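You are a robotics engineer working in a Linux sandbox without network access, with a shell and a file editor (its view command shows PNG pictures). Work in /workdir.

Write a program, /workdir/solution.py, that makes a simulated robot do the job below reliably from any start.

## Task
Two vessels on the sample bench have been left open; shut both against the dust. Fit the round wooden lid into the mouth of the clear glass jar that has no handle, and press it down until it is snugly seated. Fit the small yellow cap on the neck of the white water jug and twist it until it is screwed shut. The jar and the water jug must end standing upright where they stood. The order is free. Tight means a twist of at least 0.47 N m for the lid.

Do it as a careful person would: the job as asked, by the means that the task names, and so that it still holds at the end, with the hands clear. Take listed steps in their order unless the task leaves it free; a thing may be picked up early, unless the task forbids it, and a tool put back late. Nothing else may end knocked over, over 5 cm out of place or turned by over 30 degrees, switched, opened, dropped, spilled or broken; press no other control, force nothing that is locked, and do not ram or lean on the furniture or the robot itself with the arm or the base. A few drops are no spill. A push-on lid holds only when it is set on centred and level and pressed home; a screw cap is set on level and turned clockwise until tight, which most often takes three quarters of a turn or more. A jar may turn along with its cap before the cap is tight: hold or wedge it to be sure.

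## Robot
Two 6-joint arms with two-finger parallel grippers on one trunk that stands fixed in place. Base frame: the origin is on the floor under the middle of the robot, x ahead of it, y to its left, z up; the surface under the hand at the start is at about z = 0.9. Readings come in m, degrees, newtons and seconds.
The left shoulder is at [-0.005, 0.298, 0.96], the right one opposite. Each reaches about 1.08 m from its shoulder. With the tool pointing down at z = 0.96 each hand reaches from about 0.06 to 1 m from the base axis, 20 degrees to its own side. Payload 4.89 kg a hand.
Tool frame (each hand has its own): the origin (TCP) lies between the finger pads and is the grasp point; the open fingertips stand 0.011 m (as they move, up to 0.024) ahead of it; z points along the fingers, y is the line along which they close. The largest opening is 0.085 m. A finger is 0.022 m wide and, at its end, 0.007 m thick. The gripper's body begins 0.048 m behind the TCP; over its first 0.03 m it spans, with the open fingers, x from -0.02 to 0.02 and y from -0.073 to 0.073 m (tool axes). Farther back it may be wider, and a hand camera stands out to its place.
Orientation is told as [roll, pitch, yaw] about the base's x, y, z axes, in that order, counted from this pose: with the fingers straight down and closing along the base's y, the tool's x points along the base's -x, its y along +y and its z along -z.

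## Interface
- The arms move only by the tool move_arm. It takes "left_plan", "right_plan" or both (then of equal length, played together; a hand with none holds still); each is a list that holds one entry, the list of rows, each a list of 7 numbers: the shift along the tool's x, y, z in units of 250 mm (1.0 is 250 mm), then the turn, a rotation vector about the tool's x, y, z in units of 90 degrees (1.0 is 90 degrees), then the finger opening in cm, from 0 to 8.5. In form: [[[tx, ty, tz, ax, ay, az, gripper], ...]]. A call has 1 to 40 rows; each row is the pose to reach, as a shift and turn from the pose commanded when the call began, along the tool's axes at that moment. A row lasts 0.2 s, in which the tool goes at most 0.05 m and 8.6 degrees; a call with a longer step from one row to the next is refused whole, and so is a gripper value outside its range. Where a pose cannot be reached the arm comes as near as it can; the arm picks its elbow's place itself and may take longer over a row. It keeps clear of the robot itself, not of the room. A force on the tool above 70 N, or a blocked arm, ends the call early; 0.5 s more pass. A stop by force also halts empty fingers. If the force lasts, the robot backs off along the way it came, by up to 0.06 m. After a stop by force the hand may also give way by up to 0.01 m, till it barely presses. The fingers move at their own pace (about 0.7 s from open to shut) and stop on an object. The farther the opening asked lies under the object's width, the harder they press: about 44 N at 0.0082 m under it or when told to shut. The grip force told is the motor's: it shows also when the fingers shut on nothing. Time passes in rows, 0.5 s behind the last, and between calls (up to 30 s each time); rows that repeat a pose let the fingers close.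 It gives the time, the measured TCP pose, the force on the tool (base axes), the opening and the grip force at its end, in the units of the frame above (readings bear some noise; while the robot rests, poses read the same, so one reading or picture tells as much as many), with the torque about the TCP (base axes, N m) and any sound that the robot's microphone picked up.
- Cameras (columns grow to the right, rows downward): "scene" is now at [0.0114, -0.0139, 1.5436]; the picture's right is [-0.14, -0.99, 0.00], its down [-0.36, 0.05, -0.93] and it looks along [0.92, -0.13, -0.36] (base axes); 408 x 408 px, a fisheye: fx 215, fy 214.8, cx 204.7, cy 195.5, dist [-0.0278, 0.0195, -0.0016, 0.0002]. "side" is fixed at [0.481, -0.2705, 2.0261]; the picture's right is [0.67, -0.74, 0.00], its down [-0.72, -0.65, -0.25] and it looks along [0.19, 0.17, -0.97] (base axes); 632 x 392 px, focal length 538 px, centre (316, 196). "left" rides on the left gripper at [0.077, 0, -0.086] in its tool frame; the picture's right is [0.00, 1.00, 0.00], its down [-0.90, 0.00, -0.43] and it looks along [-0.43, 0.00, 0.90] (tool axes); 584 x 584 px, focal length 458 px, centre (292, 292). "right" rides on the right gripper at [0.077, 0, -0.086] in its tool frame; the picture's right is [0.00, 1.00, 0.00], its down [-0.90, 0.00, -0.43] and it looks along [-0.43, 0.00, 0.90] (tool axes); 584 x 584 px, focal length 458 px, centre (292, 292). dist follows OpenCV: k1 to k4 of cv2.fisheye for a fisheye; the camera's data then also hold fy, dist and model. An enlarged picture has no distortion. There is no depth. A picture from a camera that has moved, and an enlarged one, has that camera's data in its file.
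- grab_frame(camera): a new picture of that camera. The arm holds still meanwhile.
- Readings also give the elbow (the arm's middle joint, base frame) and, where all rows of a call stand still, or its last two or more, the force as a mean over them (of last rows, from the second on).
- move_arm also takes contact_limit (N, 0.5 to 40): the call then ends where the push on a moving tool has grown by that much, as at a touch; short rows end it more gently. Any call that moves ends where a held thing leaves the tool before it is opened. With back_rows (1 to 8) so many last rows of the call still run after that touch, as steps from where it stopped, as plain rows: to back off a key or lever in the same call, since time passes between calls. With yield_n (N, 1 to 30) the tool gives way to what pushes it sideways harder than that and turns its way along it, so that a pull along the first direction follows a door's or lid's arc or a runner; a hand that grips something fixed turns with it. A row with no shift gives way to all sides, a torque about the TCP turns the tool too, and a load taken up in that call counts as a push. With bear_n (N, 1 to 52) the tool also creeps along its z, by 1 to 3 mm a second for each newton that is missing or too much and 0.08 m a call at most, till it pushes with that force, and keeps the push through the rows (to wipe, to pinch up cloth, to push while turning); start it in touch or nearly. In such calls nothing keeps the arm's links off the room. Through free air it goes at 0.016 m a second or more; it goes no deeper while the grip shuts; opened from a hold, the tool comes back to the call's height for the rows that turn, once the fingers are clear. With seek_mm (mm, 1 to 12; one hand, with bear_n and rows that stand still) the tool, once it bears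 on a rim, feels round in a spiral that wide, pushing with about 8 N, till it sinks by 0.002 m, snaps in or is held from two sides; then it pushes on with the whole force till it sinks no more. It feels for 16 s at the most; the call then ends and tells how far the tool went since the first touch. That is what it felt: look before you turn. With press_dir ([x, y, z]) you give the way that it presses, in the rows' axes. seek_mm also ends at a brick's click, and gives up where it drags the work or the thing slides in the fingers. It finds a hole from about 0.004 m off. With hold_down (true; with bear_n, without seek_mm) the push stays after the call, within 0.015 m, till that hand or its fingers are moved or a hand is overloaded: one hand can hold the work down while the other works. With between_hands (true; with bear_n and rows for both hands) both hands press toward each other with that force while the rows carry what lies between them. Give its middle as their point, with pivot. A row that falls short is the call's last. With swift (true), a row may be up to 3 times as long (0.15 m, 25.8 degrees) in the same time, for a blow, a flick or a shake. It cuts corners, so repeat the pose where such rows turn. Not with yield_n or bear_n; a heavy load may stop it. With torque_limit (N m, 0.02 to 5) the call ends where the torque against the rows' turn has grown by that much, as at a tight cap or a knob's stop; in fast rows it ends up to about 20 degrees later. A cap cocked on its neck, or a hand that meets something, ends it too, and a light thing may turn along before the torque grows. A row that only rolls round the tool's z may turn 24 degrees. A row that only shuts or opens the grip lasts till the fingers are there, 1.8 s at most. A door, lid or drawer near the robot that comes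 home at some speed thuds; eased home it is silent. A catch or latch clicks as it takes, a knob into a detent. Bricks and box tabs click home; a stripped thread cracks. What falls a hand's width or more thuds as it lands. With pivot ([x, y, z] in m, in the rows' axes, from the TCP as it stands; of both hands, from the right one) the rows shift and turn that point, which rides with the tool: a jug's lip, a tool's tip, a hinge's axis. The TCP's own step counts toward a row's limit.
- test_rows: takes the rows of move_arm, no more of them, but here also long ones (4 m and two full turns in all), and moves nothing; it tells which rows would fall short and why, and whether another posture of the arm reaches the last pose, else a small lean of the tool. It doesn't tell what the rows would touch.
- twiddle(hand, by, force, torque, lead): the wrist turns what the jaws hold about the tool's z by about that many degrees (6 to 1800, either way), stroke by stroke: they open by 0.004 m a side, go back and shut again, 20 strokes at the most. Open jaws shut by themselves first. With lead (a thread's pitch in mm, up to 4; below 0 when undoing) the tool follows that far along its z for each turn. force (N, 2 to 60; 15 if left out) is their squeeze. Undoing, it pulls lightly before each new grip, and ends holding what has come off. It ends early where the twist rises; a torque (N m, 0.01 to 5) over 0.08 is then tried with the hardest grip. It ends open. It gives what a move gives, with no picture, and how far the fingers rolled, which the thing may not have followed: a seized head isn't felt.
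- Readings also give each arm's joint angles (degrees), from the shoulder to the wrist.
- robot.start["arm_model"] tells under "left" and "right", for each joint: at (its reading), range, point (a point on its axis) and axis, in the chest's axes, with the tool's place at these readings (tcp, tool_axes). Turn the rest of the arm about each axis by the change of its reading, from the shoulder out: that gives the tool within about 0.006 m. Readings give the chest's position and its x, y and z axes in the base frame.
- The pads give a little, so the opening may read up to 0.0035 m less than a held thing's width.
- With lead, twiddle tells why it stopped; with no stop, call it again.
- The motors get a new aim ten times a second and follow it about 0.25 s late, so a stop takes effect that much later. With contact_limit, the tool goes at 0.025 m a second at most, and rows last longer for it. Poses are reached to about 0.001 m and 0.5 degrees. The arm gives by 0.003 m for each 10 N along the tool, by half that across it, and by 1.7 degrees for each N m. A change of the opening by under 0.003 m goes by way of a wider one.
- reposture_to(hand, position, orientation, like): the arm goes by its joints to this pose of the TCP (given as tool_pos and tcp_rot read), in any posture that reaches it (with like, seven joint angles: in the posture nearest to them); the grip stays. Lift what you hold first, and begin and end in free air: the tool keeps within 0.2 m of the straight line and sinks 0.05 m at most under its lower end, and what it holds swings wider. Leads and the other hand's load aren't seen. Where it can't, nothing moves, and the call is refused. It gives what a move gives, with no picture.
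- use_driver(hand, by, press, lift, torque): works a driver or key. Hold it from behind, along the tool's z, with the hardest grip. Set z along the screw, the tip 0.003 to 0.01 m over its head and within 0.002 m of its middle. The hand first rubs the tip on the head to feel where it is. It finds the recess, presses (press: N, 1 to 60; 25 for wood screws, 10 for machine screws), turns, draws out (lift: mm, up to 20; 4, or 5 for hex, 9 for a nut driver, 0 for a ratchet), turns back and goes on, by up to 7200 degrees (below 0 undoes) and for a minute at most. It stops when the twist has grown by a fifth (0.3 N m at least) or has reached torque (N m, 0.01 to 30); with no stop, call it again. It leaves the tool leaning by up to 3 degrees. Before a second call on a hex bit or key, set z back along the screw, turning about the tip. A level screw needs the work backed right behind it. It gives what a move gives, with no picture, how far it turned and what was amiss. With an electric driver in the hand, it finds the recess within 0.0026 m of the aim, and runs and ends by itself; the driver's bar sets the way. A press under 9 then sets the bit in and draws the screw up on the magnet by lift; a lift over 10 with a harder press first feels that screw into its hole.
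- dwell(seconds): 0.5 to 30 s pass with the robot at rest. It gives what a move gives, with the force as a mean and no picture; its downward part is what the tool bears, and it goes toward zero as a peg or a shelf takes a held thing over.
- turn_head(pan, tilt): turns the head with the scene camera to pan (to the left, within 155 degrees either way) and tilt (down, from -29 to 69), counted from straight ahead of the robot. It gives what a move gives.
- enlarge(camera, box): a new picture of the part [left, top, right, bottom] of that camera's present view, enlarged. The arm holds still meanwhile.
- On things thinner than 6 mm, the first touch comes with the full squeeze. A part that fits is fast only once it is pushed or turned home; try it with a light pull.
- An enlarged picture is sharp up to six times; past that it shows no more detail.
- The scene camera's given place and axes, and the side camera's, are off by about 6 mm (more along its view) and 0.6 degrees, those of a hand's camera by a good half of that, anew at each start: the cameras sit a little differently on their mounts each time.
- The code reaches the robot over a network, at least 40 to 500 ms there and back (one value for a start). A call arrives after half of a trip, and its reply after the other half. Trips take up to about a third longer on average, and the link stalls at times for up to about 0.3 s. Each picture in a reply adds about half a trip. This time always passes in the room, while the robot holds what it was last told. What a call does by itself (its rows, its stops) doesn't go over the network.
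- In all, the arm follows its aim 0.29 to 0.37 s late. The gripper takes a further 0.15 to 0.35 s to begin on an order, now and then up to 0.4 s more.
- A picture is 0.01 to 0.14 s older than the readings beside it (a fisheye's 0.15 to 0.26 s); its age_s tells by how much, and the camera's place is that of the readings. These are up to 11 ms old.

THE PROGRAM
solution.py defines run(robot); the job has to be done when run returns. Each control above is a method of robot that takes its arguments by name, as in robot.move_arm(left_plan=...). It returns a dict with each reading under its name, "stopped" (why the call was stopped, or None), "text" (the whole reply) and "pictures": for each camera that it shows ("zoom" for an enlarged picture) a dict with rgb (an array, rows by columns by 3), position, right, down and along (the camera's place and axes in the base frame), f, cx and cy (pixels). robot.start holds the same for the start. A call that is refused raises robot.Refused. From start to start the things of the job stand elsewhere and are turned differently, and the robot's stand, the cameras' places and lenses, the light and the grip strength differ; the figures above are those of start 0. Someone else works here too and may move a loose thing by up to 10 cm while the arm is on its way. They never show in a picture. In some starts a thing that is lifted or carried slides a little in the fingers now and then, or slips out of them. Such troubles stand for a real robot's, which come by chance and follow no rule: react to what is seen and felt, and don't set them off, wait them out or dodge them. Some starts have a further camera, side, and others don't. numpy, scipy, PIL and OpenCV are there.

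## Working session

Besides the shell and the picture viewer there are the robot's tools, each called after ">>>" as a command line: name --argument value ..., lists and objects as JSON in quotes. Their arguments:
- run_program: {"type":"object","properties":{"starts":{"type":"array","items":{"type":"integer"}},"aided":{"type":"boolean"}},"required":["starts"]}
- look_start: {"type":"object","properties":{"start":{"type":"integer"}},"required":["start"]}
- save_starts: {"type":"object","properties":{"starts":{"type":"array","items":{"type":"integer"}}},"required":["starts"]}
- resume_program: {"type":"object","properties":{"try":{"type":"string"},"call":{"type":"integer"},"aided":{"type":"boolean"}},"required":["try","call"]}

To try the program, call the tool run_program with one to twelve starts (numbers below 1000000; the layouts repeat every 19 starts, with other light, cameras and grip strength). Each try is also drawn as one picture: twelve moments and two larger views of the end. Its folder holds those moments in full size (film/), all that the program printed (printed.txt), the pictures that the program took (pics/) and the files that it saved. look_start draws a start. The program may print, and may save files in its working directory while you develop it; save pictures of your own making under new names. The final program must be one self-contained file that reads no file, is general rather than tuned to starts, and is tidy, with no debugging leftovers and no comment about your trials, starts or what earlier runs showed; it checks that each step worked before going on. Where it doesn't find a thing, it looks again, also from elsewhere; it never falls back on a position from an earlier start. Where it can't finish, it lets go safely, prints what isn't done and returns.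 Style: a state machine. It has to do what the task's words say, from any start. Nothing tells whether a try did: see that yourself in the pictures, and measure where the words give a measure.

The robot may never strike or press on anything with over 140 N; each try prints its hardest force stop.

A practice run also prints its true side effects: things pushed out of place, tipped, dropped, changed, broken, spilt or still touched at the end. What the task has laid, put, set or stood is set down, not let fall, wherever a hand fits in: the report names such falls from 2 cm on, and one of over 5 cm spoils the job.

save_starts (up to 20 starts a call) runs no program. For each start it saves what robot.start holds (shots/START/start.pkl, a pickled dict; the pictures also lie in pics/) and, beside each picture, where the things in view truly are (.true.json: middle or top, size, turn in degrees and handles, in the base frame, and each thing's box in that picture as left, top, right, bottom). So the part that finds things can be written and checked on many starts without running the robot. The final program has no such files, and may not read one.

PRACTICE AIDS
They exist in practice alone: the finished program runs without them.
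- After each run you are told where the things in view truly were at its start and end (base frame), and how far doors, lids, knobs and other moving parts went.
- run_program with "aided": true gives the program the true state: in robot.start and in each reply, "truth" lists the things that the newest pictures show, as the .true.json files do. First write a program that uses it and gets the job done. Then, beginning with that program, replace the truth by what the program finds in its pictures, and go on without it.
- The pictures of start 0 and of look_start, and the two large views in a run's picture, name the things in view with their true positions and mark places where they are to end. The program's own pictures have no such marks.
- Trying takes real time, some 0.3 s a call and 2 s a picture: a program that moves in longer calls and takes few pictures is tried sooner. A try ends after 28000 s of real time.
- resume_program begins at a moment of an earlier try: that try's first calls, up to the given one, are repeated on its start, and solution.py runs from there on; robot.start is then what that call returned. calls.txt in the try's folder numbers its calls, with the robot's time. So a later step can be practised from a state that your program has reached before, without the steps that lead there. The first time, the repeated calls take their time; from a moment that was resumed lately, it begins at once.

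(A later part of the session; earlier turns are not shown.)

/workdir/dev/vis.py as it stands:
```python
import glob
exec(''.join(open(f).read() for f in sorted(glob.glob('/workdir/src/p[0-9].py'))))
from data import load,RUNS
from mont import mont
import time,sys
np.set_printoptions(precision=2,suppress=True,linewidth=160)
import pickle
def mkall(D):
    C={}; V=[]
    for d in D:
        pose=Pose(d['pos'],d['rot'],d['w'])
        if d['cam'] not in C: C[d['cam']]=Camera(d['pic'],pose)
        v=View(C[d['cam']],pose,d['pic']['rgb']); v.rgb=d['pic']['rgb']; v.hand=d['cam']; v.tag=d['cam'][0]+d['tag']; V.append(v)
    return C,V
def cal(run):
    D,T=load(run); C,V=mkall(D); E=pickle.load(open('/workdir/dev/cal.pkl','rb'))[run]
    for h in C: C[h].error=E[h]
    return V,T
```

```bash
cd /workdir && cat src/p3.py && sed -n 1,300p src/p4.py
```

```text
# ---------------------------------------------------------------- moving

class Arms:
    """Moves the hands through poses in the base frame, and takes their pictures."""

    GIVE = np.array([0.0003, 0.0003, 0.0005])
    ROWS_A_CALL = 24

    def __init__(self, robot):
        self.robot, self.readings = robot, robot.start
        self.aim = {hand: self.pose(hand).opened(OPEN) for hand in HANDS}
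        self.cameras = {hand: Camera(robot.start["pictures"][hand], self.pose(hand)) for hand in HANDS}

    def pose(self, hand):
        roll, pitch, yaw = self.readings[hand + "_tcp_rot"]
        middle = -25 * SIDE[hand]
        angles = (roll, pitch, (yaw - middle + 180) % 360 - 180 + middle)
        return Pose(self.readings[hand + "_tool_pos"], angles, self.readings[hand + "_width"])

    def force(self, hand):
        return np.array(self.readings[hand + "_contact_force"])

    def torque(self, hand, pivot):
        """The torque on the hand about a point of the tool."""
        return self.readings[hand + "_ft_torque"] - np.cross(self.pose(hand).axes @ pivot, self.force(hand))

    def look(self, hand, reply=None):
        reply = reply or self.robot.grab_frame(camera=hand)
        view = View(self.cameras[hand], self.pose(hand), reply["pictures"][hand]["rgb"])
        other = HANDS[hand == "left"]
        points = Arm(other, self.pose(other)).hand_points()
        if ((points - view.place) @ view.axes[2]).min() > 0.02:
            view.hide(points)
        return view

    def move(self, *stations, step=0.04, turn=7.0, rest=0, **options):
        """Goes straight from station to station (each a pose by hand); tells whether the way was cut short."""
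        rows, last = [], {hand: self.aim[hand] for hand in stations[0]}
        for station in stations:
            count = int(np.ceil(max(max(np.linalg.norm(pose.place - last[hand].place) / step,
                                        abs(pose.angles - last[hand].angles).sum() / turn, 1)
                                    for hand, pose in station.items())))
            rows += [{hand: last[hand].towards(pose, k / count) for hand, pose in station.items()}
                     for k in range(1, count + 1)]
            last = station
        calls = [rows[k:k + self.ROWS_A_CALL] for k in range(0, len(rows), self.ROWS_A_CALL)]
        calls[-1] += [last] * rest
        for call in calls:
            plans = {hand + "_plan": [[self.row(self.aim[hand], row[hand]) for row in call]] for hand in last}
            self.readings = self.robot.move_arm(**plans, **options)
            self.aim.update(call[-1])
            if self.readings["stopped"] or not all(self.arrived(hand) for hand in last):
                for hand in last:
                    self.aim[hand] = self.pose(hand).shifted(-self.force(hand) * self.GIVE).opened(call[-1][hand].opening)
                return True
        for hand in last:
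            if np.linalg.norm(self.force(hand)) < 2:
                self.aim[hand] = self.pose(hand).towards(self.aim[hand], 0.5)
        return False

    @staticmethod
    def row(start, pose):
        turn = Rotation.from_matrix(start.axes.T @ pose.axes).as_rotvec(degrees=True)
        return [float(value) for value in (*start.local(pose.place) / 0.25, *turn / 90, pose.opening * 100)]

    def arrived(self, hand):
        pose, aim, load = self.pose(hand), self.aim[hand], np.linalg.norm(self.force(hand))
        return (np.linalg.norm(pose.place - aim.place) < 0.008 + 0.001 * load
                and abs(pose.angles - aim.angles).max() < 2.5 + 0.2 * load)

    def go(self, *stations, **options):
        if self.move(*stations, **options):
            raise Trouble("a hand was stopped on its way")

    def touch(self, station, limit=3.0):
        """Feels its way to the station; tells whether it met something."""
        return self.move(station, step=0.0015, contact_limit=limit)

    def rise(self, hands, z=TRAVEL_HEIGHT):
        """Straight up, or as near to that as the arm reaches; a stop for a thing left behind is passed over."""
        for _ in range(3):
            station = {hand: self.aim[hand].raised(z) for hand in hands if self.aim[hand].place[2] < z - 0.005}
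            for hand in station:
                for _ in range(15):
                    if not Arm(hand, station[hand]).reaches:
                        station[hand] = station[hand].shifted(-0.01 * heading(Arm.bearing(hand, station[hand].place)))
            if not station or not self.move(station, step=0.03):
                return
        raise Trouble("a hand could not be raised")

    def travel(self, station, **options):
        """Goes to a station over the things on the bench, by a way that is in reach and keeps the arms apart."""
        self.rise(station)
        start = {hand: self.aim[hand] for hand in station}
        turned = {hand: Pose(start[hand].place, pose.angles, pose.opening) for hand, pose in station.items()}
        shifted = {hand: Pose(pose.place, start[hand].angles, pose.opening) for hand, pose in station.items()}
        drawn_in = {hand: Pose((0.42, 0.24 * SIDE[hand], TRAVEL_HEIGHT + 0.04), pose.angles, pose.opening)
                    for hand, pose in shifted.items()}
        spun = {hand: Pose(drawn_in[hand].place, pose.angles, pose.opening) for hand, pose in station.items()}
        for way in ([station], [turned, station], [shifted, station], [drawn_in, spun, station]):
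            passed = [{hand: a[hand].towards(b[hand], share) for hand in station}
                      for a, b in zip([start] + way, way) for share in np.linspace(0.1, 1, 10)]
            if all(within_reach(poses) and gap_between({**self.aim, **poses}) > 0.015 for poses in passed):
                break
        self.go(*way, **options)

    def adjust(self, hand, pivot, shift, turn=(0, 0, 0), rate=5.0):
        """A small shift and a small turn about a point of the tool, after which the hand rests."""
        pose = self.aim[hand].turned(pivot, turn).shifted(np.clip(shift, -0.012, 0.012))
        return self.move({hand: pose}, step=0.004, turn=rate, rest=3)

    def bear(self, hand, pivot, force, turn=0.0):
        """Works towards a plumb push of this force, while turning clockwise about a point of the tool."""
        return self.adjust(hand, pivot, (self.force(hand) - force * UP) * self.GIVE, (0, 0, -turn))

    def unload(self, hand):
        for _ in range(6):
            if self.force(hand)[2] > 4:
                self.bear(hand, np.zeros(3), max(self.force(hand)[2] - 20, 0))

    def feel_in(self, hand):
        """Lets the robot feel round a rim, bearing straight down, till what the hand holds sinks over it."""
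        aim = self.aim[hand]
        self.readings = self.robot.move_arm(**{hand + "_plan": [[self.row(aim, aim)] * 3]}, bear_n=8, seek_mm=7,
                                            press_dir=[float(value) for value in -UP @ aim.axes])
        self.aim[hand] = self.pose(hand).opened(aim.opening)

    def set_opening(self, hands, opening):
        self.move({hand: self.aim[hand].opened(opening) for hand in hands}, rest=3)


# ---------------------------------------------------------------- the job

LID_OPENING, LID_LEAN, LID_GRIP, LID_SQUEEZE = 0.05, 12, 0.017, 12
CAP_OPENING = 0.064
RUN_DOWN_FORCE, SNUG = 18, 0.17
TWIST_FORCE, TIGHT = 62, 0.57
TIPPING_LEANS = (-55, 35)


def around_lid(place, foot, axis, gap):
    """Both hands, face to face along the axis, each with its fingertips this gap away from the lid's edge."""
    corner = np.array([-FINGER_HALF_WIDTH, 0, fingertip(LID_OPENING)])
    out = (np.sqrt(LID_RADIUS**2 - LID_OPENING**2 / 4) + gap) * heading(axis)
    centre = at(place, foot + LID_GRIP)
    return {"left": Pose.putting(corner, centre + out, axis - 180, LID_LEAN, LID_OPENING),
            "right": Pose.putting(corner, centre - out, axis, LID_LEAN, LID_OPENING)}


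def around_cap(place, foot, yaw, lean, opening=CAP_OPENING):
    """The right hand with its pads beside the cap and the fingertips just above its lower edge."""
    grip = foot + 0.003 + FINGER_HALF_WIDTH * abs(np.sin(np.radians(lean))) + 0.007 * np.cos(np.radians(lean))
    return Pose.putting(np.array([0, 0, fingertip(2 * CAP_RADIUS) - 0.007]), at(place, grip), yaw, lean, opening)


def lowest_edge(opening, lean):
    """The point of the tool that is midway between where the fingertips meet a level top."""
    return np.array([FINGER_HALF_WIDTH * np.sign(lean), 0, fingertip(opening)])


def looking_at(hand, target, yaw, distance):
    """The steepest pose in reach that has the target in the clear part of the hand camera's picture."""
    for lean in range(-10, 45, 5):
        pose = Pose.putting(np.array([0.077 - 0.3 * distance, 0, 0.954 * distance - 0.086]), target, yaw, lean, OPEN)
        pose = pose.raised(TRAVEL_HEIGHT + 0.02)
        if Arm(hand, pose).reaches:
            break
    return pose


class Job:
    """The state machine: each state does one step, checks it, and returns the next state."""

    ROUNDS, PATIENCE = 6, 6
    VESSEL = {"lid": "jar", "cap": "jug"}
    REST = {hand: Pose((0.36, 0.36 * SIDE[hand], BENCH + 0.34), (0, 0, 0), OPEN) for hand in HANDS}
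    SURVEY = ({"left": Pose((0.42, 0.14, BENCH + 0.37), (0, -8, 0), OPEN),
               "right": Pose((0.54, -0.22, BENCH + 0.38), (0, -14, 0), OPEN)},
              {"left": Pose((0.54, 0.15, BENCH + 0.37), (0, 20, 55), OPEN),
               "right": Pose((0.57, -0.22, BENCH + 0.38), (0, 15, -55), OPEN)},
              {"left": Pose((0.53, 0.28, BENCH + 0.37), (0, 0, -75), OPEN),
               "right": Pose((0.6, -0.31, BENCH + 0.37), (0, 0, 75), OPEN)})
    ELSEWHERE = ({"left": (0.5, 0.35), "right": (0.5, -0.1)}, {"left": (0.5, 0.05), "right": (0.55, -0.42)},
                 {"left": (0.78, 0.15), "right": (0.8, -0.4)}, {"left": (0.65, 0.35), "right": (0.8, -0.1)})

    def __init__(self, robot):
        self.arms = Arms(robot)
        self.views = [self.arms.look(hand, robot.start) for hand in HANDS]
        self.room, self.unvisited = None, []
        self.task, self.patience = "lid", self.PATIENCE
        self.rounds = dict.fromkeys(self.VESSEL, self.ROUNDS)
        self.on_vessel, self.done, self.troubles = set(), set(), {}
        self.resting_place = None
        self.axis = self.gap = None
        self.yaw = self.lean = self.grip = self.grip_force = None
        self.best_twists = []

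    def run(self):
        state = self.survey
        while state:
            try:
                state = state()
            except (Trouble, self.arms.robot.Refused) as trouble:
                state = self.note(trouble)
        for task, vessel in self.VESSEL.items():
            print(f"The {vessel} is shut." if task in self.done else
                  f"Not done: the {vessel} is not shut with its {task}; {self.troubles.get(task, 'it was not tried')}.")

    def again(self, state, why):
        """Goes back to an earlier state, so long as this has not happened too often in the round."""
        self.patience -= 1
        if self.patience < 0:
            raise Trouble(why)
        return state

    def note(self, trouble):
        """A trouble ends the present task's round; the state that clears up after it follows."""
        self.troubles[self.task] = str(trouble)
        self.rounds[self.task] -= 1
        return self.let_go if self.rounds[self.task] > -3 else None

    def open_tasks(self):
        return [task for task, rounds in self.rounds.items() if task not in self.done and rounds > 0]

    def missing(self, task):
        return [name for name in (task, self.VESSEL[task]) if name not in {*self.room.places, *self.on_vessel}]

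    def next_task(self):
        if not self.open_tasks():
            return self.retire
        self.task, self.patience = self.open_tasks()[0], self.PATIENCE
        if self.missing(self.task):
            raise Trouble(f"the {self.missing(self.task)[0]} was not found")
        if self.task == "lid":
            return self.press_lid if "lid" in self.on_vessel else self.reach_for_lid
        return self.run_cap_down if "cap" in self.on_vessel else self.reach_for_cap

    def retire(self):
        self.arms.travel(self.REST)

    def let_go(self):
        """Sets down whatever is held, and lifts the hands clear."""
        if self.resting_place:
            self.set_down()
        for hand in HANDS:
            self.arms.unload(hand)
        if self.arms.aim["right"].opening == SHUT and self.arms.pose("right").opening > 0.01:
            self.arms.set_opening(["right"], CAP_OPENING)
        self.arms.rise(HANDS)
        return self.survey if self.open_tasks() else self.retire

    def set_down(self):
        """Brings what is held to its resting place, lowers it till it touches, and opens the hands."""
        arms, station, self.resting_place = self.arms, self.resting_place, None
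        if max(apart(arms.aim[hand].place, pose.place) for hand, pose in station.items()) > 0.015:
            height = max(TRAVEL_HEIGHT - 0.025, *(arms.aim[hand].place[2] for hand in station))
            arms.move({hand: arms.aim[hand].raised(height) for hand in station}, step=0.01)
            if len(station) == 2:
                arms.move(*self.lid_way(self.room.places["lid"], BENCH + 0.205, station["right"].angles[2]), step=0.01)
            else:
                arms.move({hand: pose.raised(height) for hand, pose in station.items()}, step=0.02)
        if not arms.move({hand: pose.shifted(0.012 * UP) for hand, pose in station.items()}, contact_limit=6):
            arms.touch({hand: pose.shifted(-0.004 * UP) for hand, pose in station.items()})
        arms.set_opening(station, OPEN if len(station) == 2 else CAP_OPENING)

    # ------------------------------------------------------------ looking round

    def survey(self):
        self.views = [] if self.room else self.views
        for station in self.SURVEY:
            self.arms.travel(station)
            self.views += [self.arms.look(hand) for hand in HANDS]
        if not self.room:
            calibrate(list(self.arms.cameras.values()), self.views)
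        self.unvisited = list(self.ELSEWHERE)
        return self.find_things

    def look_elsewhere(self):
        self.arms.travel({hand: looking_at(hand, at(place, BENCH), Arm.bearing(hand, np.array(place)), 0.45)
                          for hand, place in self.unvisited.pop(0).items()})
        self.views += [self.arms.look(hand) for hand in HANDS]
        return self.find_things

    def find_things(self):
        found = {}
        for name, shape, least in (("jar", JAR, 0.4), ("measuring jug", MEASURING_JUG, 0.4), ("cap", cap_at(BENCH), 0.25),
                                   ("lid", lid_at(BENCH), 0.35), ("lid on jar", lid_at(LID_SEAT), 0.35)):
            place, evidence = shape.search(self.views)
            if evidence > least:
                found[name] = (evidence, shape.refine(self.views, place))
        for rivals, distance in ((("lid", "lid on jar"), np.inf), (("jar", "measuring jug"), 0.08)):
            if {*rivals} <= {*found} and apart(*(found[name][1] for name in rivals)) < distance:
                del found[min(rivals, key=lambda name: found[name][0])]
        self.on_vessel = set()
        if "lid on jar" in found:
            found["jar"] = found.pop("lid on jar")
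            self.on_vessel.add("lid")
        self.room = Room(self.views, {name: place for name, (_, place) in found.items()})
        self.find_jug()
        if self.unvisited and any(self.missing(task) for task in self.open_tasks()):
            return self.look_elsewhere
        return self.next_task

    def find_jug(self):
        """Looks closely at each white thing in turn, till one has the jug's mouth or the cap on top."""
        self.arms.travel({"left": self.REST["left"]})
        for guess in [place for place in JUG.peaks(self.views, 0.03) if self.room.inland(place) > 0][:4]:
            close = []
            for aside in (-30, 30):
                yaw = Arm.bearing("right", guess) + aside
                self.arms.travel({"right": looking_at("right", at(guess, MOUTH_TOP - 0.02), yaw, 0.28)})
                close.append(self.arms.look("right"))
            for shape in (cap_at(CAP_SEAT), MOUTH):
                place, evidence = shape.search(close, guess, 0.13)
                if evidence > 0.45:
                    if shape is not MOUTH:
                        self.on_vessel.add("cap")
                        self.room.places.pop("cap", None)
                    self.room = Room(self.views + close, {**self.room.places, "jug": shape.refine(close, place)})
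                    return

    def spot(self, name, shape, views):
        """Finds a thing again near its last place; tells how far it has moved."""
        before = self.room.places[name]
        place, evidence = shape.search(views, before, 0.13)
        if evidence < 0.35:
            raise Trouble(f"the {name} was not seen near its place")
        self.room.places[name] = shape.refine(views, place)
        return apart(before, self.room.places[name])

    def still_there(self, name, shape, views):
        place = self.room.places[name]
        return apart(shape.search(views, place, 0.13)[0], place) < 0.007

    # ------------------------------------------------------------ the lid

    def lid_axes(self, place, foot):
        """The ease of holding the lid at this place and height, by axis."""
        but = ["lid"] if foot == BENCH else ["lid", "jar"]
        return {axis: self.room.ease(around_lid(place, foot, axis, 0.008), but)
                if within_reach(around_lid(place, BENCH + 0.215, axis, 0.008)) else -1.0
                for axis in np.arange(-10, 200, 2.5)}

    def over_lid(self, foot, *places):
        """The hand that best puts its shut fingertips on the lid's middle at these places, the fingertips, its poses."""
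        options = []
        for hand, lean, aside in itertools.product(HANDS, (0, 15, 30), range(-90, 91, 15)):
            tips, yaw = lowest_edge(SHUT, lean), Arm.bearing(hand, places[0]) + aside
            poses = [Pose.putting(tips, at(place, foot + LID_HEIGHT), yaw, lean, SHUT) for place in places]
            ease = min(self.room.ease({hand: pose}, ["lid" if foot == BENCH else "jar"]) for pose in poses)
            if ease > 0 and within_reach({hand: poses[0].raised(TRAVEL_HEIGHT)}):
                options.append((ease - lean / 100 - abs(aside) / 1000, hand, tips, poses))
        if not options:
            raise Trouble("there is no room for a hand over the lid")
        return max(options, key=lambda option: option[0])[1:]

    def hover_alone(self, hand, pose):
        other = HANDS[hand == "left"]
        self.arms.travel({other: self.REST[other]})
        self.arms.travel({hand: pose.raised(TRAVEL_HEIGHT)})

    def touch_top(self, hand, pose):
        """Lowers the fingertips onto a top that should lie at this pose; tells how much higher it lies."""
        self.arms.go({hand: pose.shifted(0.016 * UP)}, contact_limit=4)
        if not self.arms.touch({hand: pose.shifted(-0.01 * UP)}):
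            raise Trouble(f"the {self.task} was not felt under the fingertips")
        return self.arms.pose(hand).place[2] - pose.place[2]

    def reach_for_lid(self):
        arms, places = self.arms, self.room.places
        eases, at_jar = self.lid_axes(places["lid"], BENCH), self.lid_axes(places["jar"], LID_SEAT)
        self.axis = max(eases, key=lambda axis: eases[axis] + 0.1 * at_jar[axis])
        if eases[self.axis] < 0.1:
            return self.again(self.slide_lid, "there is no room for both hands at the lid")
        arms.travel(around_lid(places["lid"], BENCH + 0.215, self.axis, 0.008))
        if self.spot("lid", lid_at(BENCH), [arms.look(hand) for hand in HANDS]) > 0.008:
            return self.again(self.reach_for_lid, "the lid kept moving")
        return self.grasp_lid

    def slide_lid(self):
        """Draws the lid along the bench under one hand's fingertips, to where both hands fit round it."""
        arms, room, lid = self.arms, self.room, self.room.places["lid"]
        targets = []
        for distance, way in itertools.product((0.025, 0.05, 0.08, 0.12), circle(12)):
            path = at(lid, BENCH + 0.012) + np.linspace(0.25, 1, 6)[:, None] * distance * way
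            if room.inland(path[-1]) > LID_RADIUS + 0.02 and room.clearance(path, LID_RADIUS, ["lid"])[0] > 0.003:
                targets.append((max(self.lid_axes(path[-1], BENCH).values()), distance, path[-1, :2]))
        ease, _, target = max(targets, key=lambda target: target[0] - 3 * target[1], default=(0, 0, lid))
        if ease < 0.2:
            raise Trouble("there is no room for both hands near the lid")
        hand, tips, (start, end) = self.over_lid(BENCH, lid, target)
        self.hover_alone(hand, start)
        if self.spot("lid", lid_at(BENCH), [arms.look(hand)]) > 0.008:
            return self.reach_for_lid
        self.touch_top(hand, start)
        arms.bear(hand, tips, 8)
        arms.go({hand: arms.aim[hand].shifted(end.place - start.place)}, step=0.004, contact_limit=14)
        arms.rise([hand])
        self.spot("lid", lid_at(BENCH), [arms.look(hand)])
        return self.reach_for_lid

    def grasp_lid(self):
        arms, lid = self.arms, self.room.places["lid"]
        arms.go(around_lid(lid, BENCH + 0.07, self.axis, 0.008), contact_limit=4)
        if not self.still_there("lid", lid_at(BENCH), [arms.look(hand) for hand in HANDS]):
            arms.rise(HANDS)
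            self.spot("lid", lid_at(BENCH), [arms.look(hand) for hand in HANDS])
            return self.again(self.reach_for_lid, "the lid kept moving")
        self.close_on_lid(lid, BENCH, 0.007)
        self.resting_place = around_lid(lid, BENCH, self.axis, self.gap)
        self.shift_lid(lid, BENCH + 0.205, self.axis)
        return self.hover_lid

    def close_on_lid(self, place, foot, gap):
        arms = self.arms
        arms.go(around_lid(place, foot + 0.02, self.axis, gap), contact_limit=4)
        arms.go(around_lid(place, foot, self.axis, gap), step=0.003, contact_limit=4)
        for self.gap in np.arange(-0.003, -0.0095, -0.001):
            arms.go(around_lid(place, foot, self.axis, self.gap), step=0.002, rest=3)
            if self.squeeze() > LID_SQUEEZE:
                return
        raise Trouble("the lid was not felt between the hands")

    def squeeze(self):
        return (self.arms.force("left") - self.arms.force("right")) @ heading(self.axis) / 2

    def lid_way(self, place, foot, axis):
        """The stations that carry the lid straight to a place, while the hands turn about it."""
        middle = (self.arms.aim["left"].place + self.arms.aim["right"].place) / 2
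```

```bash
cd /workdir && sed -n 301,630p src/p4.py; cat dev/hook.py; cat dev/c7.py; cat last.sh
```

```text
        start = np.append(middle - UP * around_lid(middle, 0, 0, 0)["left"].place, self.arms.aim["right"].angles[2])
        way = np.linspace(start, (place[0], place[1], foot, axis), int(abs(axis - start[3]) / 2) + 2)[1:]
        return [around_lid((x, y), z, angle, self.gap) for x, y, z, angle in way]

    def shift_lid(self, place, foot, axis):
        stopped = self.arms.move(*self.lid_way(place, foot, axis), step=0.01, rest=3)
        self.axis = axis
        if self.squeeze() < 3:
            self.resting_place = None
            raise Trouble("the lid slipped from the hands")
        if stopped:
            raise Trouble("the hands were stopped while they carried the lid")

    def jar_axis(self):
        eases = self.lid_axes(self.room.places["jar"], LID_SEAT)
        axis = max(eases, key=lambda axis: eases[axis] - abs(axis - (self.axis or 0)) / 300)
        if eases[axis] < 0:
            raise Trouble("there is no room for both hands at the jar")
        return axis

    def spot_jar_under_lid(self, foot):
        views = [self.arms.look(hand) for hand in HANDS]
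        for view in views:
            view.hide(drum(self.room.places["jar"], LID_RADIUS, foot, foot + LID_HEIGHT))
        return self.spot("jar", JAR, views)

    def hover_lid(self):
        axis = self.jar_axis()
        for foot in (BENCH + 0.205, JAR_TOP + 0.012):
            jar = self.room.places["jar"]
            self.shift_lid(jar, foot, axis)
            if self.spot_jar_under_lid(foot) > 0.006:
                self.shift_lid(jar, BENCH + 0.205, axis)
                return self.again(self.hover_lid, "the jar kept moving")
        return self.seat_lid

    def seat_lid(self):
        """Lowers the lid in small steps; wherever it bears on the rim, it is moved away from that side."""
        arms, jar, foot = self.arms, self.room.places["jar"], JAR_TOP + 0.003
        self.shift_lid(jar, foot, self.axis)
        aim = 2 * jar - np.mean([arms.pose(hand).place[:2] for hand in HANDS], axis=0)
        for _ in range(30):
            foot -= 0.0015
            self.shift_lid(aim, foot, self.axis)
            if sum(arms.force(hand)[2] for hand in HANDS) > 3:
                if foot < LID_SEAT + 0.002:
                    return self.release_lid
                torque = sum(arms.torque(hand, arms.pose(hand).local(at(aim, foot))) for hand in HANDS)
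                side = np.cross(UP, torque)[:2]
                foot += 0.003
                self.shift_lid(aim, foot, self.axis)
                aim = aim - 0.0015 * side / np.linalg.norm(side)
            if foot < LID_SEAT - 0.006 or apart(aim, jar) > 0.012:
                break
        self.shift_lid(aim, BENCH + 0.205, self.axis)
        return self.again(self.hover_lid, "the lid did not go into the jar's mouth")

    def release_lid(self):
        self.resting_place = None
        self.arms.set_opening(HANDS, OPEN)
        self.arms.rise(HANDS)
        self.room.places.pop("lid", None)
        self.on_vessel.add("lid")
        return self.press_lid

    def press_lid(self):
        arms = self.arms
        hand, tips, (pose,) = self.over_lid(LID_SEAT, self.room.places["jar"])
        self.hover_alone(hand, pose)
        if self.spot("jar", lid_at(LID_SEAT), [arms.look(hand)]) > 0.007:
            return self.again(self.press_lid, "the jar kept moving")
        proud = self.touch_top(hand, pose)
        if proud < 0.003:
            for force in (15, 35, 35):
                arms.bear(hand, tips, force)
            proud = arms.pose(hand).place[2] - pose.place[2]
            arms.unload(hand)
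        arms.rise([hand])
        if proud > 0.002:
            return self.again(self.centre_lid, "the lid did not go home in the jar")
        self.done.add("lid")
        return self.next_task

    def centre_lid(self):
        """Closes both hands round the jar's middle, so that a lid that has caught on the rim drops in."""
        self.axis = self.jar_axis()
        self.arms.travel(around_lid(self.room.places["jar"], BENCH + 0.215, self.axis, 0.014))
        self.spot_jar_under_lid(JAR_TOP)
        self.close_on_lid(self.room.places["jar"], LID_SEAT + 0.004, 0.014)
        return self.release_lid

    # ------------------------------------------------------------ the cap

    def swing(self, pose_at):
        """The widest run of yaws, from high to low, over which the right hand fits at the jug."""
        middle = round(Arm.bearing("right", self.room.places["jug"]))
        runs = [[]]
        for yaw in range(middle + 55, middle - 56, -5):
            pose = pose_at(yaw)
            if within_reach({"right": pose.shifted(0.045 * UP)}) and self.room.ease({"right": pose}, ["jug", "cap"]) > 0:
                runs[-1].append(yaw)
            else:
                runs.append([])
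        widest = max(runs, key=len) or [middle]
        return widest[0], widest[-1]

    def cap_swing(self, lean):
        return self.swing(lambda yaw: around_cap(self.room.places["jug"], CAP_SEAT, yaw, lean))

    def suits_jug(self, lean):
        return all(np.subtract(*self.cap_swing(lean + slid)) >= 20 for slid in (-6, 6))

    def check_grip(self):
        if abs(self.arms.pose("right").opening - 2 * CAP_RADIUS) > 0.004:
            self.resting_place = None
            raise Trouble("the cap is not in the fingers")

    def close_on_cap(self):
        self.arms.set_opening(["right"], SHUT)
        self.check_grip()
        self.grip_force = self.arms.readings["right_grip_force"]

    def reach_for_cap(self):
        arms, places = self.arms, self.room.places
        arms.travel({"left": self.REST["left"]})
        arms.travel({"right": looking_at("right", at(places["cap"], BENCH), Arm.bearing("right", places["cap"]), 0.38)})
        self.spot("cap", cap_at(BENCH), [arms.look("right")])
        merits = {}
        for lean in (22, 28, 34, 40, 12, 0, -15):
            merit = 2 * self.suits_jug(lean) - abs(lean - 22) / 60
            for yaw in range(-110, 170, 5):
                pose = around_cap(places["cap"], BENCH, yaw, lean)
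                ease = self.room.ease({"right": pose}, ["cap"])
                if ease > 0 and within_reach({"right": pose.raised(TRAVEL_HEIGHT)}):
                    merits[yaw, lean] = merit + ease - abs(yaw - 20) / 600
        if not merits:
            raise Trouble("there is no room for the hand at the cap")
        self.yaw, self.lean = max(merits, key=merits.get)
        return self.grasp_cap

    def grasp_cap(self):
        arms, cap = self.arms, self.room.places["cap"]
        pose = around_cap(cap, BENCH, self.yaw, self.lean)
        arms.travel({"right": pose.raised(TRAVEL_HEIGHT)})
        arms.go({"right": pose.shifted(0.05 * UP)}, contact_limit=4)
        if not self.still_there("cap", cap_at(BENCH), [arms.look("right")]):
            return self.again(self.reach_for_cap, "the cap kept moving")
        self.lower_round_cap(pose)
        self.grip = Grip(arms.look("right"), at(cap, BENCH))
        self.resting_place = {"right": arms.aim["right"]}
        if self.grip.upside_down or not self.suits_jug(self.lean):
            return self.again(self.park_cap, "the cap could not be taken the right way up")
        return self.hover_cap

    def lower_round_cap(self, pose):
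        self.arms.go({"right": pose.shifted(0.026 * UP)}, contact_limit=4)
        self.arms.go({"right": pose}, step=0.003, contact_limit=4)
        self.close_on_cap()

    def park_cap(self):
        """Sets the cap down at the nearest place where the hand can lean either way over it."""
        room, cap = self.room, self.room.places["cap"]
        options = []
        for place in cap + box(*[np.linspace(-0.21, 0.21, 15)] * 2, (0,))[:, :2]:
            if room.inland(place) > 0.06 and room.clearance(at(place, BENCH + 0.03)[None], 0.05, ["cap"])[0] > 0:
                for yaw in range(-60, 130, 20):
                    poses = [around_cap(place, BENCH, yaw, lean) for lean in (*TIPPING_LEANS, -10)]
                    if all(within_reach({"right": pose.raised(TRAVEL_HEIGHT)}) for pose in poses):
                        ease = min(room.ease({"right": pose}, ["cap"]) for pose in poses)
                        options.append((ease - 2 * apart(place, cap), ease, yaw, place))
        _, ease, self.yaw, place = max(options, key=lambda option: option[0], default=(0, 0, 0, cap))
        if ease <= 0:
            raise Trouble("there is no clear place for the cap")
        if apart(place, cap) > 0.015:
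            self.resting_place = {"right": self.grip.holding(place, BENCH, self.yaw)}
            room.places["cap"] = place
        self.set_down()
        return self.turn_cap_over if self.grip.upside_down else self.reach_for_cap

    def turn_cap_over(self):
        """Tips the cap onto its side, takes it afresh, and tips it on by another quarter turn."""
        arms, places = self.arms, self.room.places
        arms.travel({"right": looking_at("right", at(places["cap"], BENCH), self.yaw, 0.38)})
        if self.spot("cap", cap_at(BENCH), [arms.look("right")]) > 0.015:
            return self.reach_for_cap
        back, forward = (around_cap(places["cap"], BENCH, self.yaw, lean, SHUT) for lean in TIPPING_LEANS)

        def on_side(flat, turn):
            middle = flat.local(at(places["cap"], BENCH + CAP_HEIGHT / 2))
            return flat.turned(middle, (0, turn, 0)).shifted((CAP_RADIUS - CAP_HEIGHT / 2) * UP)

        arms.travel({"right": back.raised(TRAVEL_HEIGHT).opened(CAP_OPENING)})
        arms.go({"right": back.shifted(0.03 * UP).opened(CAP_OPENING)}, contact_limit=4)
        for start, end in ((back, on_side(back, -90)), (on_side(forward, 90), forward)):
            arms.go({"right": start.opened(CAP_OPENING)}, step=0.004, contact_limit=6)
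            self.close_on_cap()
            self.resting_place = {"right": end}
            arms.go({"right": start.shifted(0.02 * UP)}, {"right": end.shifted(0.016 * UP)}, step=0.01)
            self.check_grip()
            self.set_down()
        return self.reach_for_cap

    def look_past_cap(self):
        self.check_grip()
        view = self.arms.look("right")
        self.grip.follow(view)
        return view

    def hover_cap(self):
        arms, places = self.arms, self.room.places
        arms.rise(["right"])
        self.look_past_cap()
        first, last = self.cap_swing(self.grip.lean)
        if first == last:
            raise Trouble("the cap cannot be held level over the jug")
        arms.travel({"right": self.grip.holding(places["jug"], NECK_TOP + 0.045, (first + last) / 2)})
        if self.spot("jug", MOUTH, [self.look_past_cap()]) < 0.012:
            arms.go({"right": self.grip.holding(places["jug"], NECK_TOP + 0.022, (first + last) / 2)})
            if self.spot("jug", MOUTH, [self.look_past_cap()]) < 0.006:
                return self.set_cap
        return self.again(self.hover_cap, "the jug kept moving")

    def set_cap(self):
        arms, places = self.arms, self.room.places

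        def foot():
            return arms.pose("right").point(self.grip.foot)

        pose = self.grip.holding(places["jug"], CAP_SEAT, arms.aim["right"].angles[2])
        touched = (arms.move({"right": pose.shifted(0.026 * UP)}, step=0.004, contact_limit=4)
                   or arms.touch({"right": pose.shifted(-0.008 * UP)}))
        if touched and foot()[2] > CAP_SEAT + 0.009:
            arms.feel_in("right")
        self.check_grip()
        if not touched or abs(foot()[2] - CAP_SEAT - 0.002) > 0.007:
            return self.again(self.hover_cap, "the cap did not go over the jug's neck")
        places["jug"], self.resting_place = foot()[:2], None
        del places["cap"]
        self.on_vessel.add("cap")
        arms.set_opening(["right"], CAP_OPENING)
        return self.run_cap_down

    def over_jug(self, pose):
        """Holds the hand a little above a pose at the cap on the jug; tells whether the cap is still there."""
        arms, above = self.arms, pose.shifted(0.04 * UP)
        if apart(arms.aim["right"].place, pose.place) > 0.03:
            self.hover_alone("right", pose)
        else:
            arms.rise(["right"], above.place[2])
        arms.go({"right": above})
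        return self.spot("jug", cap_at(CAP_SEAT), [arms.look("right")]) < 0.008

    def run_cap_down(self):
        """Turns the cap in the grip, stroke by stroke, till it is snug; bearing down keeps the jug from turning."""
        arms, places = self.arms, self.room.places
        lean = max((22, 28, 34, 40), key=lambda lean: np.subtract(*self.cap_swing(lean)) - lean)
        first, last = self.cap_swing(lean)
        if first - last < 30:
            raise Trouble("the jug is out of the hand's reach")
        if not self.over_jug(around_cap(places["jug"], CAP_SEAT, first, lean)):
            return self.again(self.run_cap_down, "the jug kept moving")
        pose = around_cap(places["jug"], CAP_SEAT, first, lean)
        pivot, steps = pose.local(at(places["jug"], CAP_SEAT)), round((first - last) / 15)
        self.lower_round_cap(pose)
        for _ in range(800 // (first - last)):
            arms.bear("right", pivot, RUN_DOWN_FORCE)
            for _ in range(steps):
                arms.bear("right", pivot, RUN_DOWN_FORCE, (first - last) / steps)
                snug = arms.torque("right", pivot)[2] > SNUG
                if snug:
                    break
            self.check_grip()
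            arms.unload("right")
            places["jug"] = arms.pose("right").point(pivot)[:2]
            arms.set_opening(["right"], CAP_OPENING)
            if snug:
                return self.tighten_cap
            arms.go(*({"right": around_cap(places["jug"], CAP_SEAT, yaw, lean)} for yaw in range(last, first + 1, 5)))
            self.close_on_cap()
        raise Trouble("the cap turned without drawing tight")

    def tighten_cap(self):
        """Presses both fingertips on the cap's top, which also pins the jug, and turns till the twist is there."""
        arms, places = self.arms, self.room.places

        def on_top(yaw, lean):
            opening = 0.038 - 0.175 * np.cos(np.radians(lean)) / self.grip_force
            return Pose.putting(lowest_edge(opening, lean), at(places["jug"], CAP_SEAT + CAP_HEIGHT), yaw, lean, opening)

        swings = {lean: self.swing(lambda yaw: on_top(yaw, lean)) for lean in (22, 30, 40)}
        lean = max(swings, key=lambda lean: min(np.subtract(*swings[lean]), 60) - lean)
        first, last = swings[lean]
        first = min(first, max(Arm.bearing("right", places["jug"]) + 25, last + 50))
        if not self.over_jug(on_top(first, lean)):
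            return self.again(self.tighten_cap, "the jug kept moving")
        pose = on_top(first, lean)
        if abs(self.touch_top("right", pose)) > 0.005:
            raise Trouble("the cap does not sit on the jug's neck")
        tips = lowest_edge(pose.opening, lean)
        for force in (22, 44, TWIST_FORCE, TWIST_FORCE, TWIST_FORCE):
            self.twist(tips, force, 0)
        twists, held = [0.0], [0.0]
        while held[-1] < TIGHT and arms.aim["right"].angles[2] > last and arms.pose("right").opening < 0.042:
            twists.append(self.twist(tips, TWIST_FORCE, 5 if twists[-1] < SNUG else 2.5))
            held.append(np.mean(twists[-2:]))
            if max(held) > 0.3 and np.argmax(held) < len(held) - 4:
                break
        arms.unload("right")
        arms.rise(["right"], pose.place[2] + 0.04)
        self.best_twists.append(max(held))
        if max(self.best_twists) < max(0.555 - 0.015 * len(self.best_twists), 0.5):
            return self.again(self.tighten_cap if max(held) > SNUG else self.run_cap_down,
                              f"its twist came to only {max(self.best_twists):.2f} N m")
        self.done.add("cap")
        return self.next_task

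    def twist(self, tips, force, turn):
        """One step of turning, with the fingertips kept level and across the cap's middle; gives the twist."""
        arms = self.arms
        pose, push = arms.pose("right"), arms.force("right")
        ahead, across = heading(pose.angles[2]), heading(pose.angles[2] + 90)
        off_middle = (at(self.room.places["jug"], 0) - pose.point(tips)) @ across
        shift = 0.0005 * (push[2] - force) * UP + 0.0002 * (push @ ahead) * ahead + 0.6 * off_middle * across
        if arms.adjust("right", tips, shift, (-0.7 * pose.angles[0], 0, -turn), rate=2.5):
            raise Trouble("the hand was stopped while it pressed on the cap")
        return arms.torque("right", tips)[2]


def run(robot):
    Job(robot).run()


# ---- development hook
import pickle as _pk, traceback as _tb, time as _time, functools as _ft
_LOG=open('log.txt','w'); _DATA=[]; _T={}
np.set_printoptions(precision=4,suppress=True,linewidth=200)
def _log(*a): print(*a,file=_LOG,flush=True)
def _say(*a): print(*a); _log(*a)
def _truth(r):
    o={}
    for t in r.get('truth') or []:
        n={'sample jar':'jar','deionised water jug':'jug'}.get(t['name'],t['name'])
        if n=='lid' and t['size'][0]<0.06: n='cap'
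        if n in ('jar','jug','lid','cap'): o[n]=t
    return o
class _R:
    def __init__(s,r): s._r=r; s.start=r.start; s.Refused=r.Refused; s.last=r.start; s.n=0; _T.update(_truth(r.start))
    def __getattr__(s,k):
        def f(**kw):
            r=getattr(s._r,k)(**kw); s.n+=1
            if k=='grab_frame':
                h=kw['camera']; p=dict(r['pictures'][h]); p['jpg']=cv2.imencode('.png',p.pop('rgb'))[1]; l=s.last; t=_truth(r); _T.update(t)
                _DATA.append(dict(tag=str(s.n),state=_T.get('state'),cam=h,pic=p,truth=r.get('truth') or [],pos=l[h+'_tool_pos'],rot=l[h+'_tcp_rot'],w=l[h+'_width'],all={x:l[x] for x in l if x.endswith(('_pos','_rot','_width'))}))
                _log('  #%d look'%s.n,h,*['%s %s y%s t%s'%(n,x['centre'],x['yaw'],x['tilt']) for n,x in t.items()])
            elif 'left_tool_pos' in r:
                s.last=r; ex=[l[:110] for l in r['text'].split('\n') if not l.startswith(('clock','left','right','chest','head'))]
                _log('  #%d t%.0f'%(s.n,r['clock']),*['%s %s %s F%s T%s w%s g%s'%(h[0].upper(),r[h+'_tool_pos'],r[h+'_tcp_rot'],r[h+'_contact_force'],r[h+'_ft_torque'],r[h+'_width'],r[h+'_grip_force']) for h in HANDS if h+'_plan' in kw],ex or '')
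                for l in ex:
                    if 'heard' in l or 'left the' in l: _say('   #%d'%s.n,l)
            return r
        return f
def _wrap(cls,name,after):
    f=getattr(cls,name)
    @_ft.wraps(f)
    def g(self,*a,**k):
        r=f(self,*a,**k); after(self,a,r); return r
    setattr(cls,name,g)
def _state(name):
    f=getattr(Job,name)
    def g(self):
        _T['state']=name; _log('==',name,'#%d'%self.arms.robot.n); print(name+'#%d'%self.arms.robot.n,end=' ')
        return f(self)
    setattr(Job,name,g)
for _n,_f in list(vars(Job).items()):
    if callable(_f) and _f.__code__.co_argcount==1 and _n not in ('run','open_tasks','squeeze','check_grip','look_past_cap','next_task','jar_axis','close_on_cap','find_jug'): _state(_n)
def _e(n,p): return np.round((p[:2]-_T[n]['centre'][:2])*1000,1) if n in _T else np.round(p,4)
_wrap(Job,'spot',lambda s,a,r:_log('   spot',a[0],'moved %.1f'%(r*1000),'err',_e(a[0],s.room.places[a[0]])))
_wrap(Round,'search',lambda s,a,r:_log('   search',s.colour.__name__,'%.3f'%s.heights[0],r[0],'%.2f'%r[1]))
_wrap(Job,'note',lambda s,a,r:_say('\nTROUBLE',a[0]))
_wrap(Job,'again',lambda s,a,r:_say('\nAGAIN',a[1]))
_wrap(Job,'touch_top',lambda s,a,r:_say('(top %.1f)'%(r*1000)))
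_wrap(Arms,'feel_in',lambda s,a,r:_say('(seek)'))
_wrap(Grip,'__init__',lambda s,a,r:_log('   grip',s.foot*1000,s.lean,s.seen,s.upside_down))
def _gf(s,a,r):
    c=a[0].pose.point(s.foot)+0.011*UP
    _log('   follow',s.foot*1000,'%.1f'%s.lean,'err',(c-_T['cap']['centre'])*1000 if 'cap' in _T else '')
_wrap(Grip,'follow',_gf)
def _tw(s,a,r):
    _log('   twist %.2f'%r); _T.setdefault('tw',[]).append(round(float(r),2))
_wrap(Job,'twist',_tw)
def run(robot):
    R=_R(robot); t=_time.process_time()
    for h in HANDS:
        p=dict(robot.start['pictures'][h]); p['jpg']=cv2.imencode('.png',p.pop('rgb'))[1]; l=robot.start
        _DATA.append(dict(tag='0',state='start',cam=h,pic=p,truth=l.get('truth') or [],pos=l[h+'_tool_pos'],rot=l[h+'_tcp_rot'],w=l[h+'_width']))
    try:
        j=Job(R); j.run()
        print('twists',_T.get('tw',[])[-8:],'cpu %.0f'%(_time.process_time()-t))
        _pk.dump({h:c.error for h,c in j.arms.cameras.items()},open('cal.pkl','wb'))
    except Exception:
        _say(_tb.format_exc()[-900:])
    _pk.dump(_DATA,open('data.pkl','wb'))
from vis import *
for run in RUNS:
    V,T=cal(run); t=time.time()
    P={k:np.array(T[n]['centre'][:2]) for k,n in (('jar','sample jar'),('jug','deionised water jug'),('lid','lid'),('cap','cap'),('measuring jug','measuring jug'))}
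    P['measuring jug']+=(-0.0065,0.017)
    j=Job.__new__(Job); j.room=Room(V,P)
    e=j.lid_axes(P['lid'],BENCH); ax=max(e,key=e.get)
    o=[]
    for lean in (22,28,34,40,12,0,-15):
        c={yaw:j.room.ease({'right':around_cap(P['cap'],BENCH,yaw,lean)},['cap']) for yaw in range(-110,170,5)}; y=max(c,key=c.get)
        o.append('%d:%s%4d %.1f'%(lean,'+' if j.suits_jug(lean) else '-',y,c[y]))
    print(int(run[-2:])%19,'axis',ax,'%.2f'%e[ax],' | '.join(o),'inland %.2f %.2f'%(j.room.inland(P['lid']),j.room.inland(P['jug'])),'%.1f'%(time.time()-t))
#!/bin/bash
ls -d /workdir/runs/* | tail -${1:-1} | head -1
```

>>> run_program --starts '[57,58]' --aided true

```text
start 57: the program ran to its end; ended at 386 s after 171 calls; force stops 0; side effects: none; picture: runs/030_start57/film.png
truly, at the start (base frame, m): sample jar middle [0.599, 0.01, 0.982], turned 109.0 degrees; deionised water jug middle [0.853, -0.358, 0.999], turned -86.0 degrees; lid middle [0.54, -0.2, 0.911], turned 90.0 degrees; lid middle [0.58, 0.16, 0.913], turned 90.0 degrees; measuring jug middle [0.624, -0.42, 0.972], turned -70.0 degrees; sponge middle [0.54, 0.3, 0.916]
truly, at the end (base frame, m): sample jar middle [0.6, 0.01, 0.982], turned 109.0 degrees; deionised water jug middle [0.854, -0.359, 0.999], turned -89.0 degrees; sponge middle [0.54, 0.3, 0.916]; measuring jug middle [0.624, -0.42, 0.972], turned -70.0 degrees
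truly, parts that move: sample scale tare button slides from 0 (shut) to 2 (open) mm: -0 at the start, -0 to -0 on the way, -0 at the end; bottom left reference sample cabinet drawer slides from 0 (shut) to 125 (open) mm: 0 at the start, 0 to 0 on the way, 0 at the end; analyser hood turns from 0 (shut) to 95 (open) degrees: -0 at the start, -0 to -0 on the way, -0 at the end; left sample bench drawer slides from 0 (shut) to 415 (open) mm: 0 at the start, 0 to 0 on the way, 0 at the end; right sample bench drawer slides from 0 (shut) to 415 (open) mm: 0 at the start, 0 to 0 on the way, 0 at the end
survey#0 find_things#9 reach_for_lid#14 grasp_lid#18 hover_lid#28 seat_lid#34 release_lid#43 press_lid#45 (top -0.7)
   #51 heard: snap
reach_for_cap#56 grasp_cap#59 hover_cap#66 set_cap#72 (seek)
run_cap_down#76 tighten_cap#112 (top -2.0)
   #133 stopped in row 6 (right hand): the held thing left the tool; the commanded pose is now the measured one

AGAIN its twist came to only 0.52 N m
tighten_cap#134 (top -2.2)
   #153 stopped in row 5 (right hand): the held thing left the tool; the commanded pose is now the measured one

AGAIN its twist came to only 0.52 N m
tighten_cap#154 (top -2.1)
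   #169 stopped in row 5 (right hand): the held thing left the tool; the commanded pose is now the measured one
retire#170 The jar is shut.
The jug is shut.
twists [0.23, 0.03, -0.05, -0.05, -0.03, -0.03, 0.62, 0.53] cpu 15

start 58: the program ran to its end; ended at 422 s after 198 calls; force stops 0; side effects: none; picture: runs/030_start58/film.png
truly, at the start (base frame, m): sample jar middle [0.444, 0.032, 0.982], turned 60.0 degrees; deionised water jug middle [0.825, -0.086, 0.999], turned 74.0 degrees; lid middle [0.49, -0.1, 0.911], turned 90.0 degrees; lid middle [0.53, 0.26, 0.913], turned 90.0 degrees; measuring jug middle [0.494, -0.32, 0.972], turned -70.0 degrees; sponge middle [0.49, 0.4, 0.916]; rubber stamp middle [0.694, 0.18, 0.939], turned -90.0 degrees; ink pad middle [0.674, 0.04, 0.908], turned -90.0 degrees
truly, at the end (base frame, m): sample jar middle [0.502, 0.067, 0.982], turned 61.0 degrees; deionised water jug middle [0.825, -0.087, 0.999], turned 72.0 degrees; measuring jug middle [0.494, -0.32, 0.972], turned -70.0 degrees; sponge middle [0.49, 0.4, 0.916]; lid middle [0.502, 0.067, 1.067], turned 90.0 degrees; sample scale tare button middle [0.666, 0.41, 0.964], slid to -0.0 (shut 0.0, open 0.002)
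truly, parts that move: sample scale tare button slides from 0 (shut) to 2 (open) mm: -0 at the start, -0 to -0 on the way, -0 at the end; analyser hood turns from 0 (shut) to 95 (open) degrees: -0 at the start, -0 to -0 on the way, -0 at the end; spray bottle trigger turns from 0 (shut) to 20 (open) degrees: -0 at the start, -0 to -0 on the way, -0 at the end; left sample bench drawer slides from 0 (shut) to 415 (open) mm: 0 at the start, 0 to 0 on the way, 0 at the end; right sample bench drawer slides from 0 (shut) to 415 (open) mm: 0 at the start, 0 to 0 on the way, 0 at the end
survey#0 find_things#9 reach_for_lid#14 grasp_lid#18 hover_lid#28 
AGAIN the jar kept moving
hover_lid#36 seat_lid#42 release_lid#51 press_lid#53 (top -0.6)
   #59 heard: snap
reach_for_cap#64 grasp_cap#67 hover_cap#74    #75 heard: thud
   #75 stopped in row 9 (right hand): the held thing left the tool; the commanded pose is now the measured one

TROUBLE the cap is not in the fingers
let_go#75 survey#75 find_things#84 reach_for_cap#89 grasp_cap#92 
AGAIN the cap could not be taken the right way up
park_cap#99 set_down#99 turn_cap_over#104 set_down#112 set_down#118 reach_for_cap#121 grasp_cap#125 hover_cap#132 set_cap#138 (seek)
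run_cap_down#142 tighten_cap#178 (top -1.8)
   #196 stopped in row 5 (right hand): the held thing left the tool; the commanded pose is now the measured one
retire#197 The jar is shut.
The jug is shut.
twists [0.05, -0.1, -0.1, -0.08, 0.39, 0.52, 0.56, 0.64] cpu 25
```

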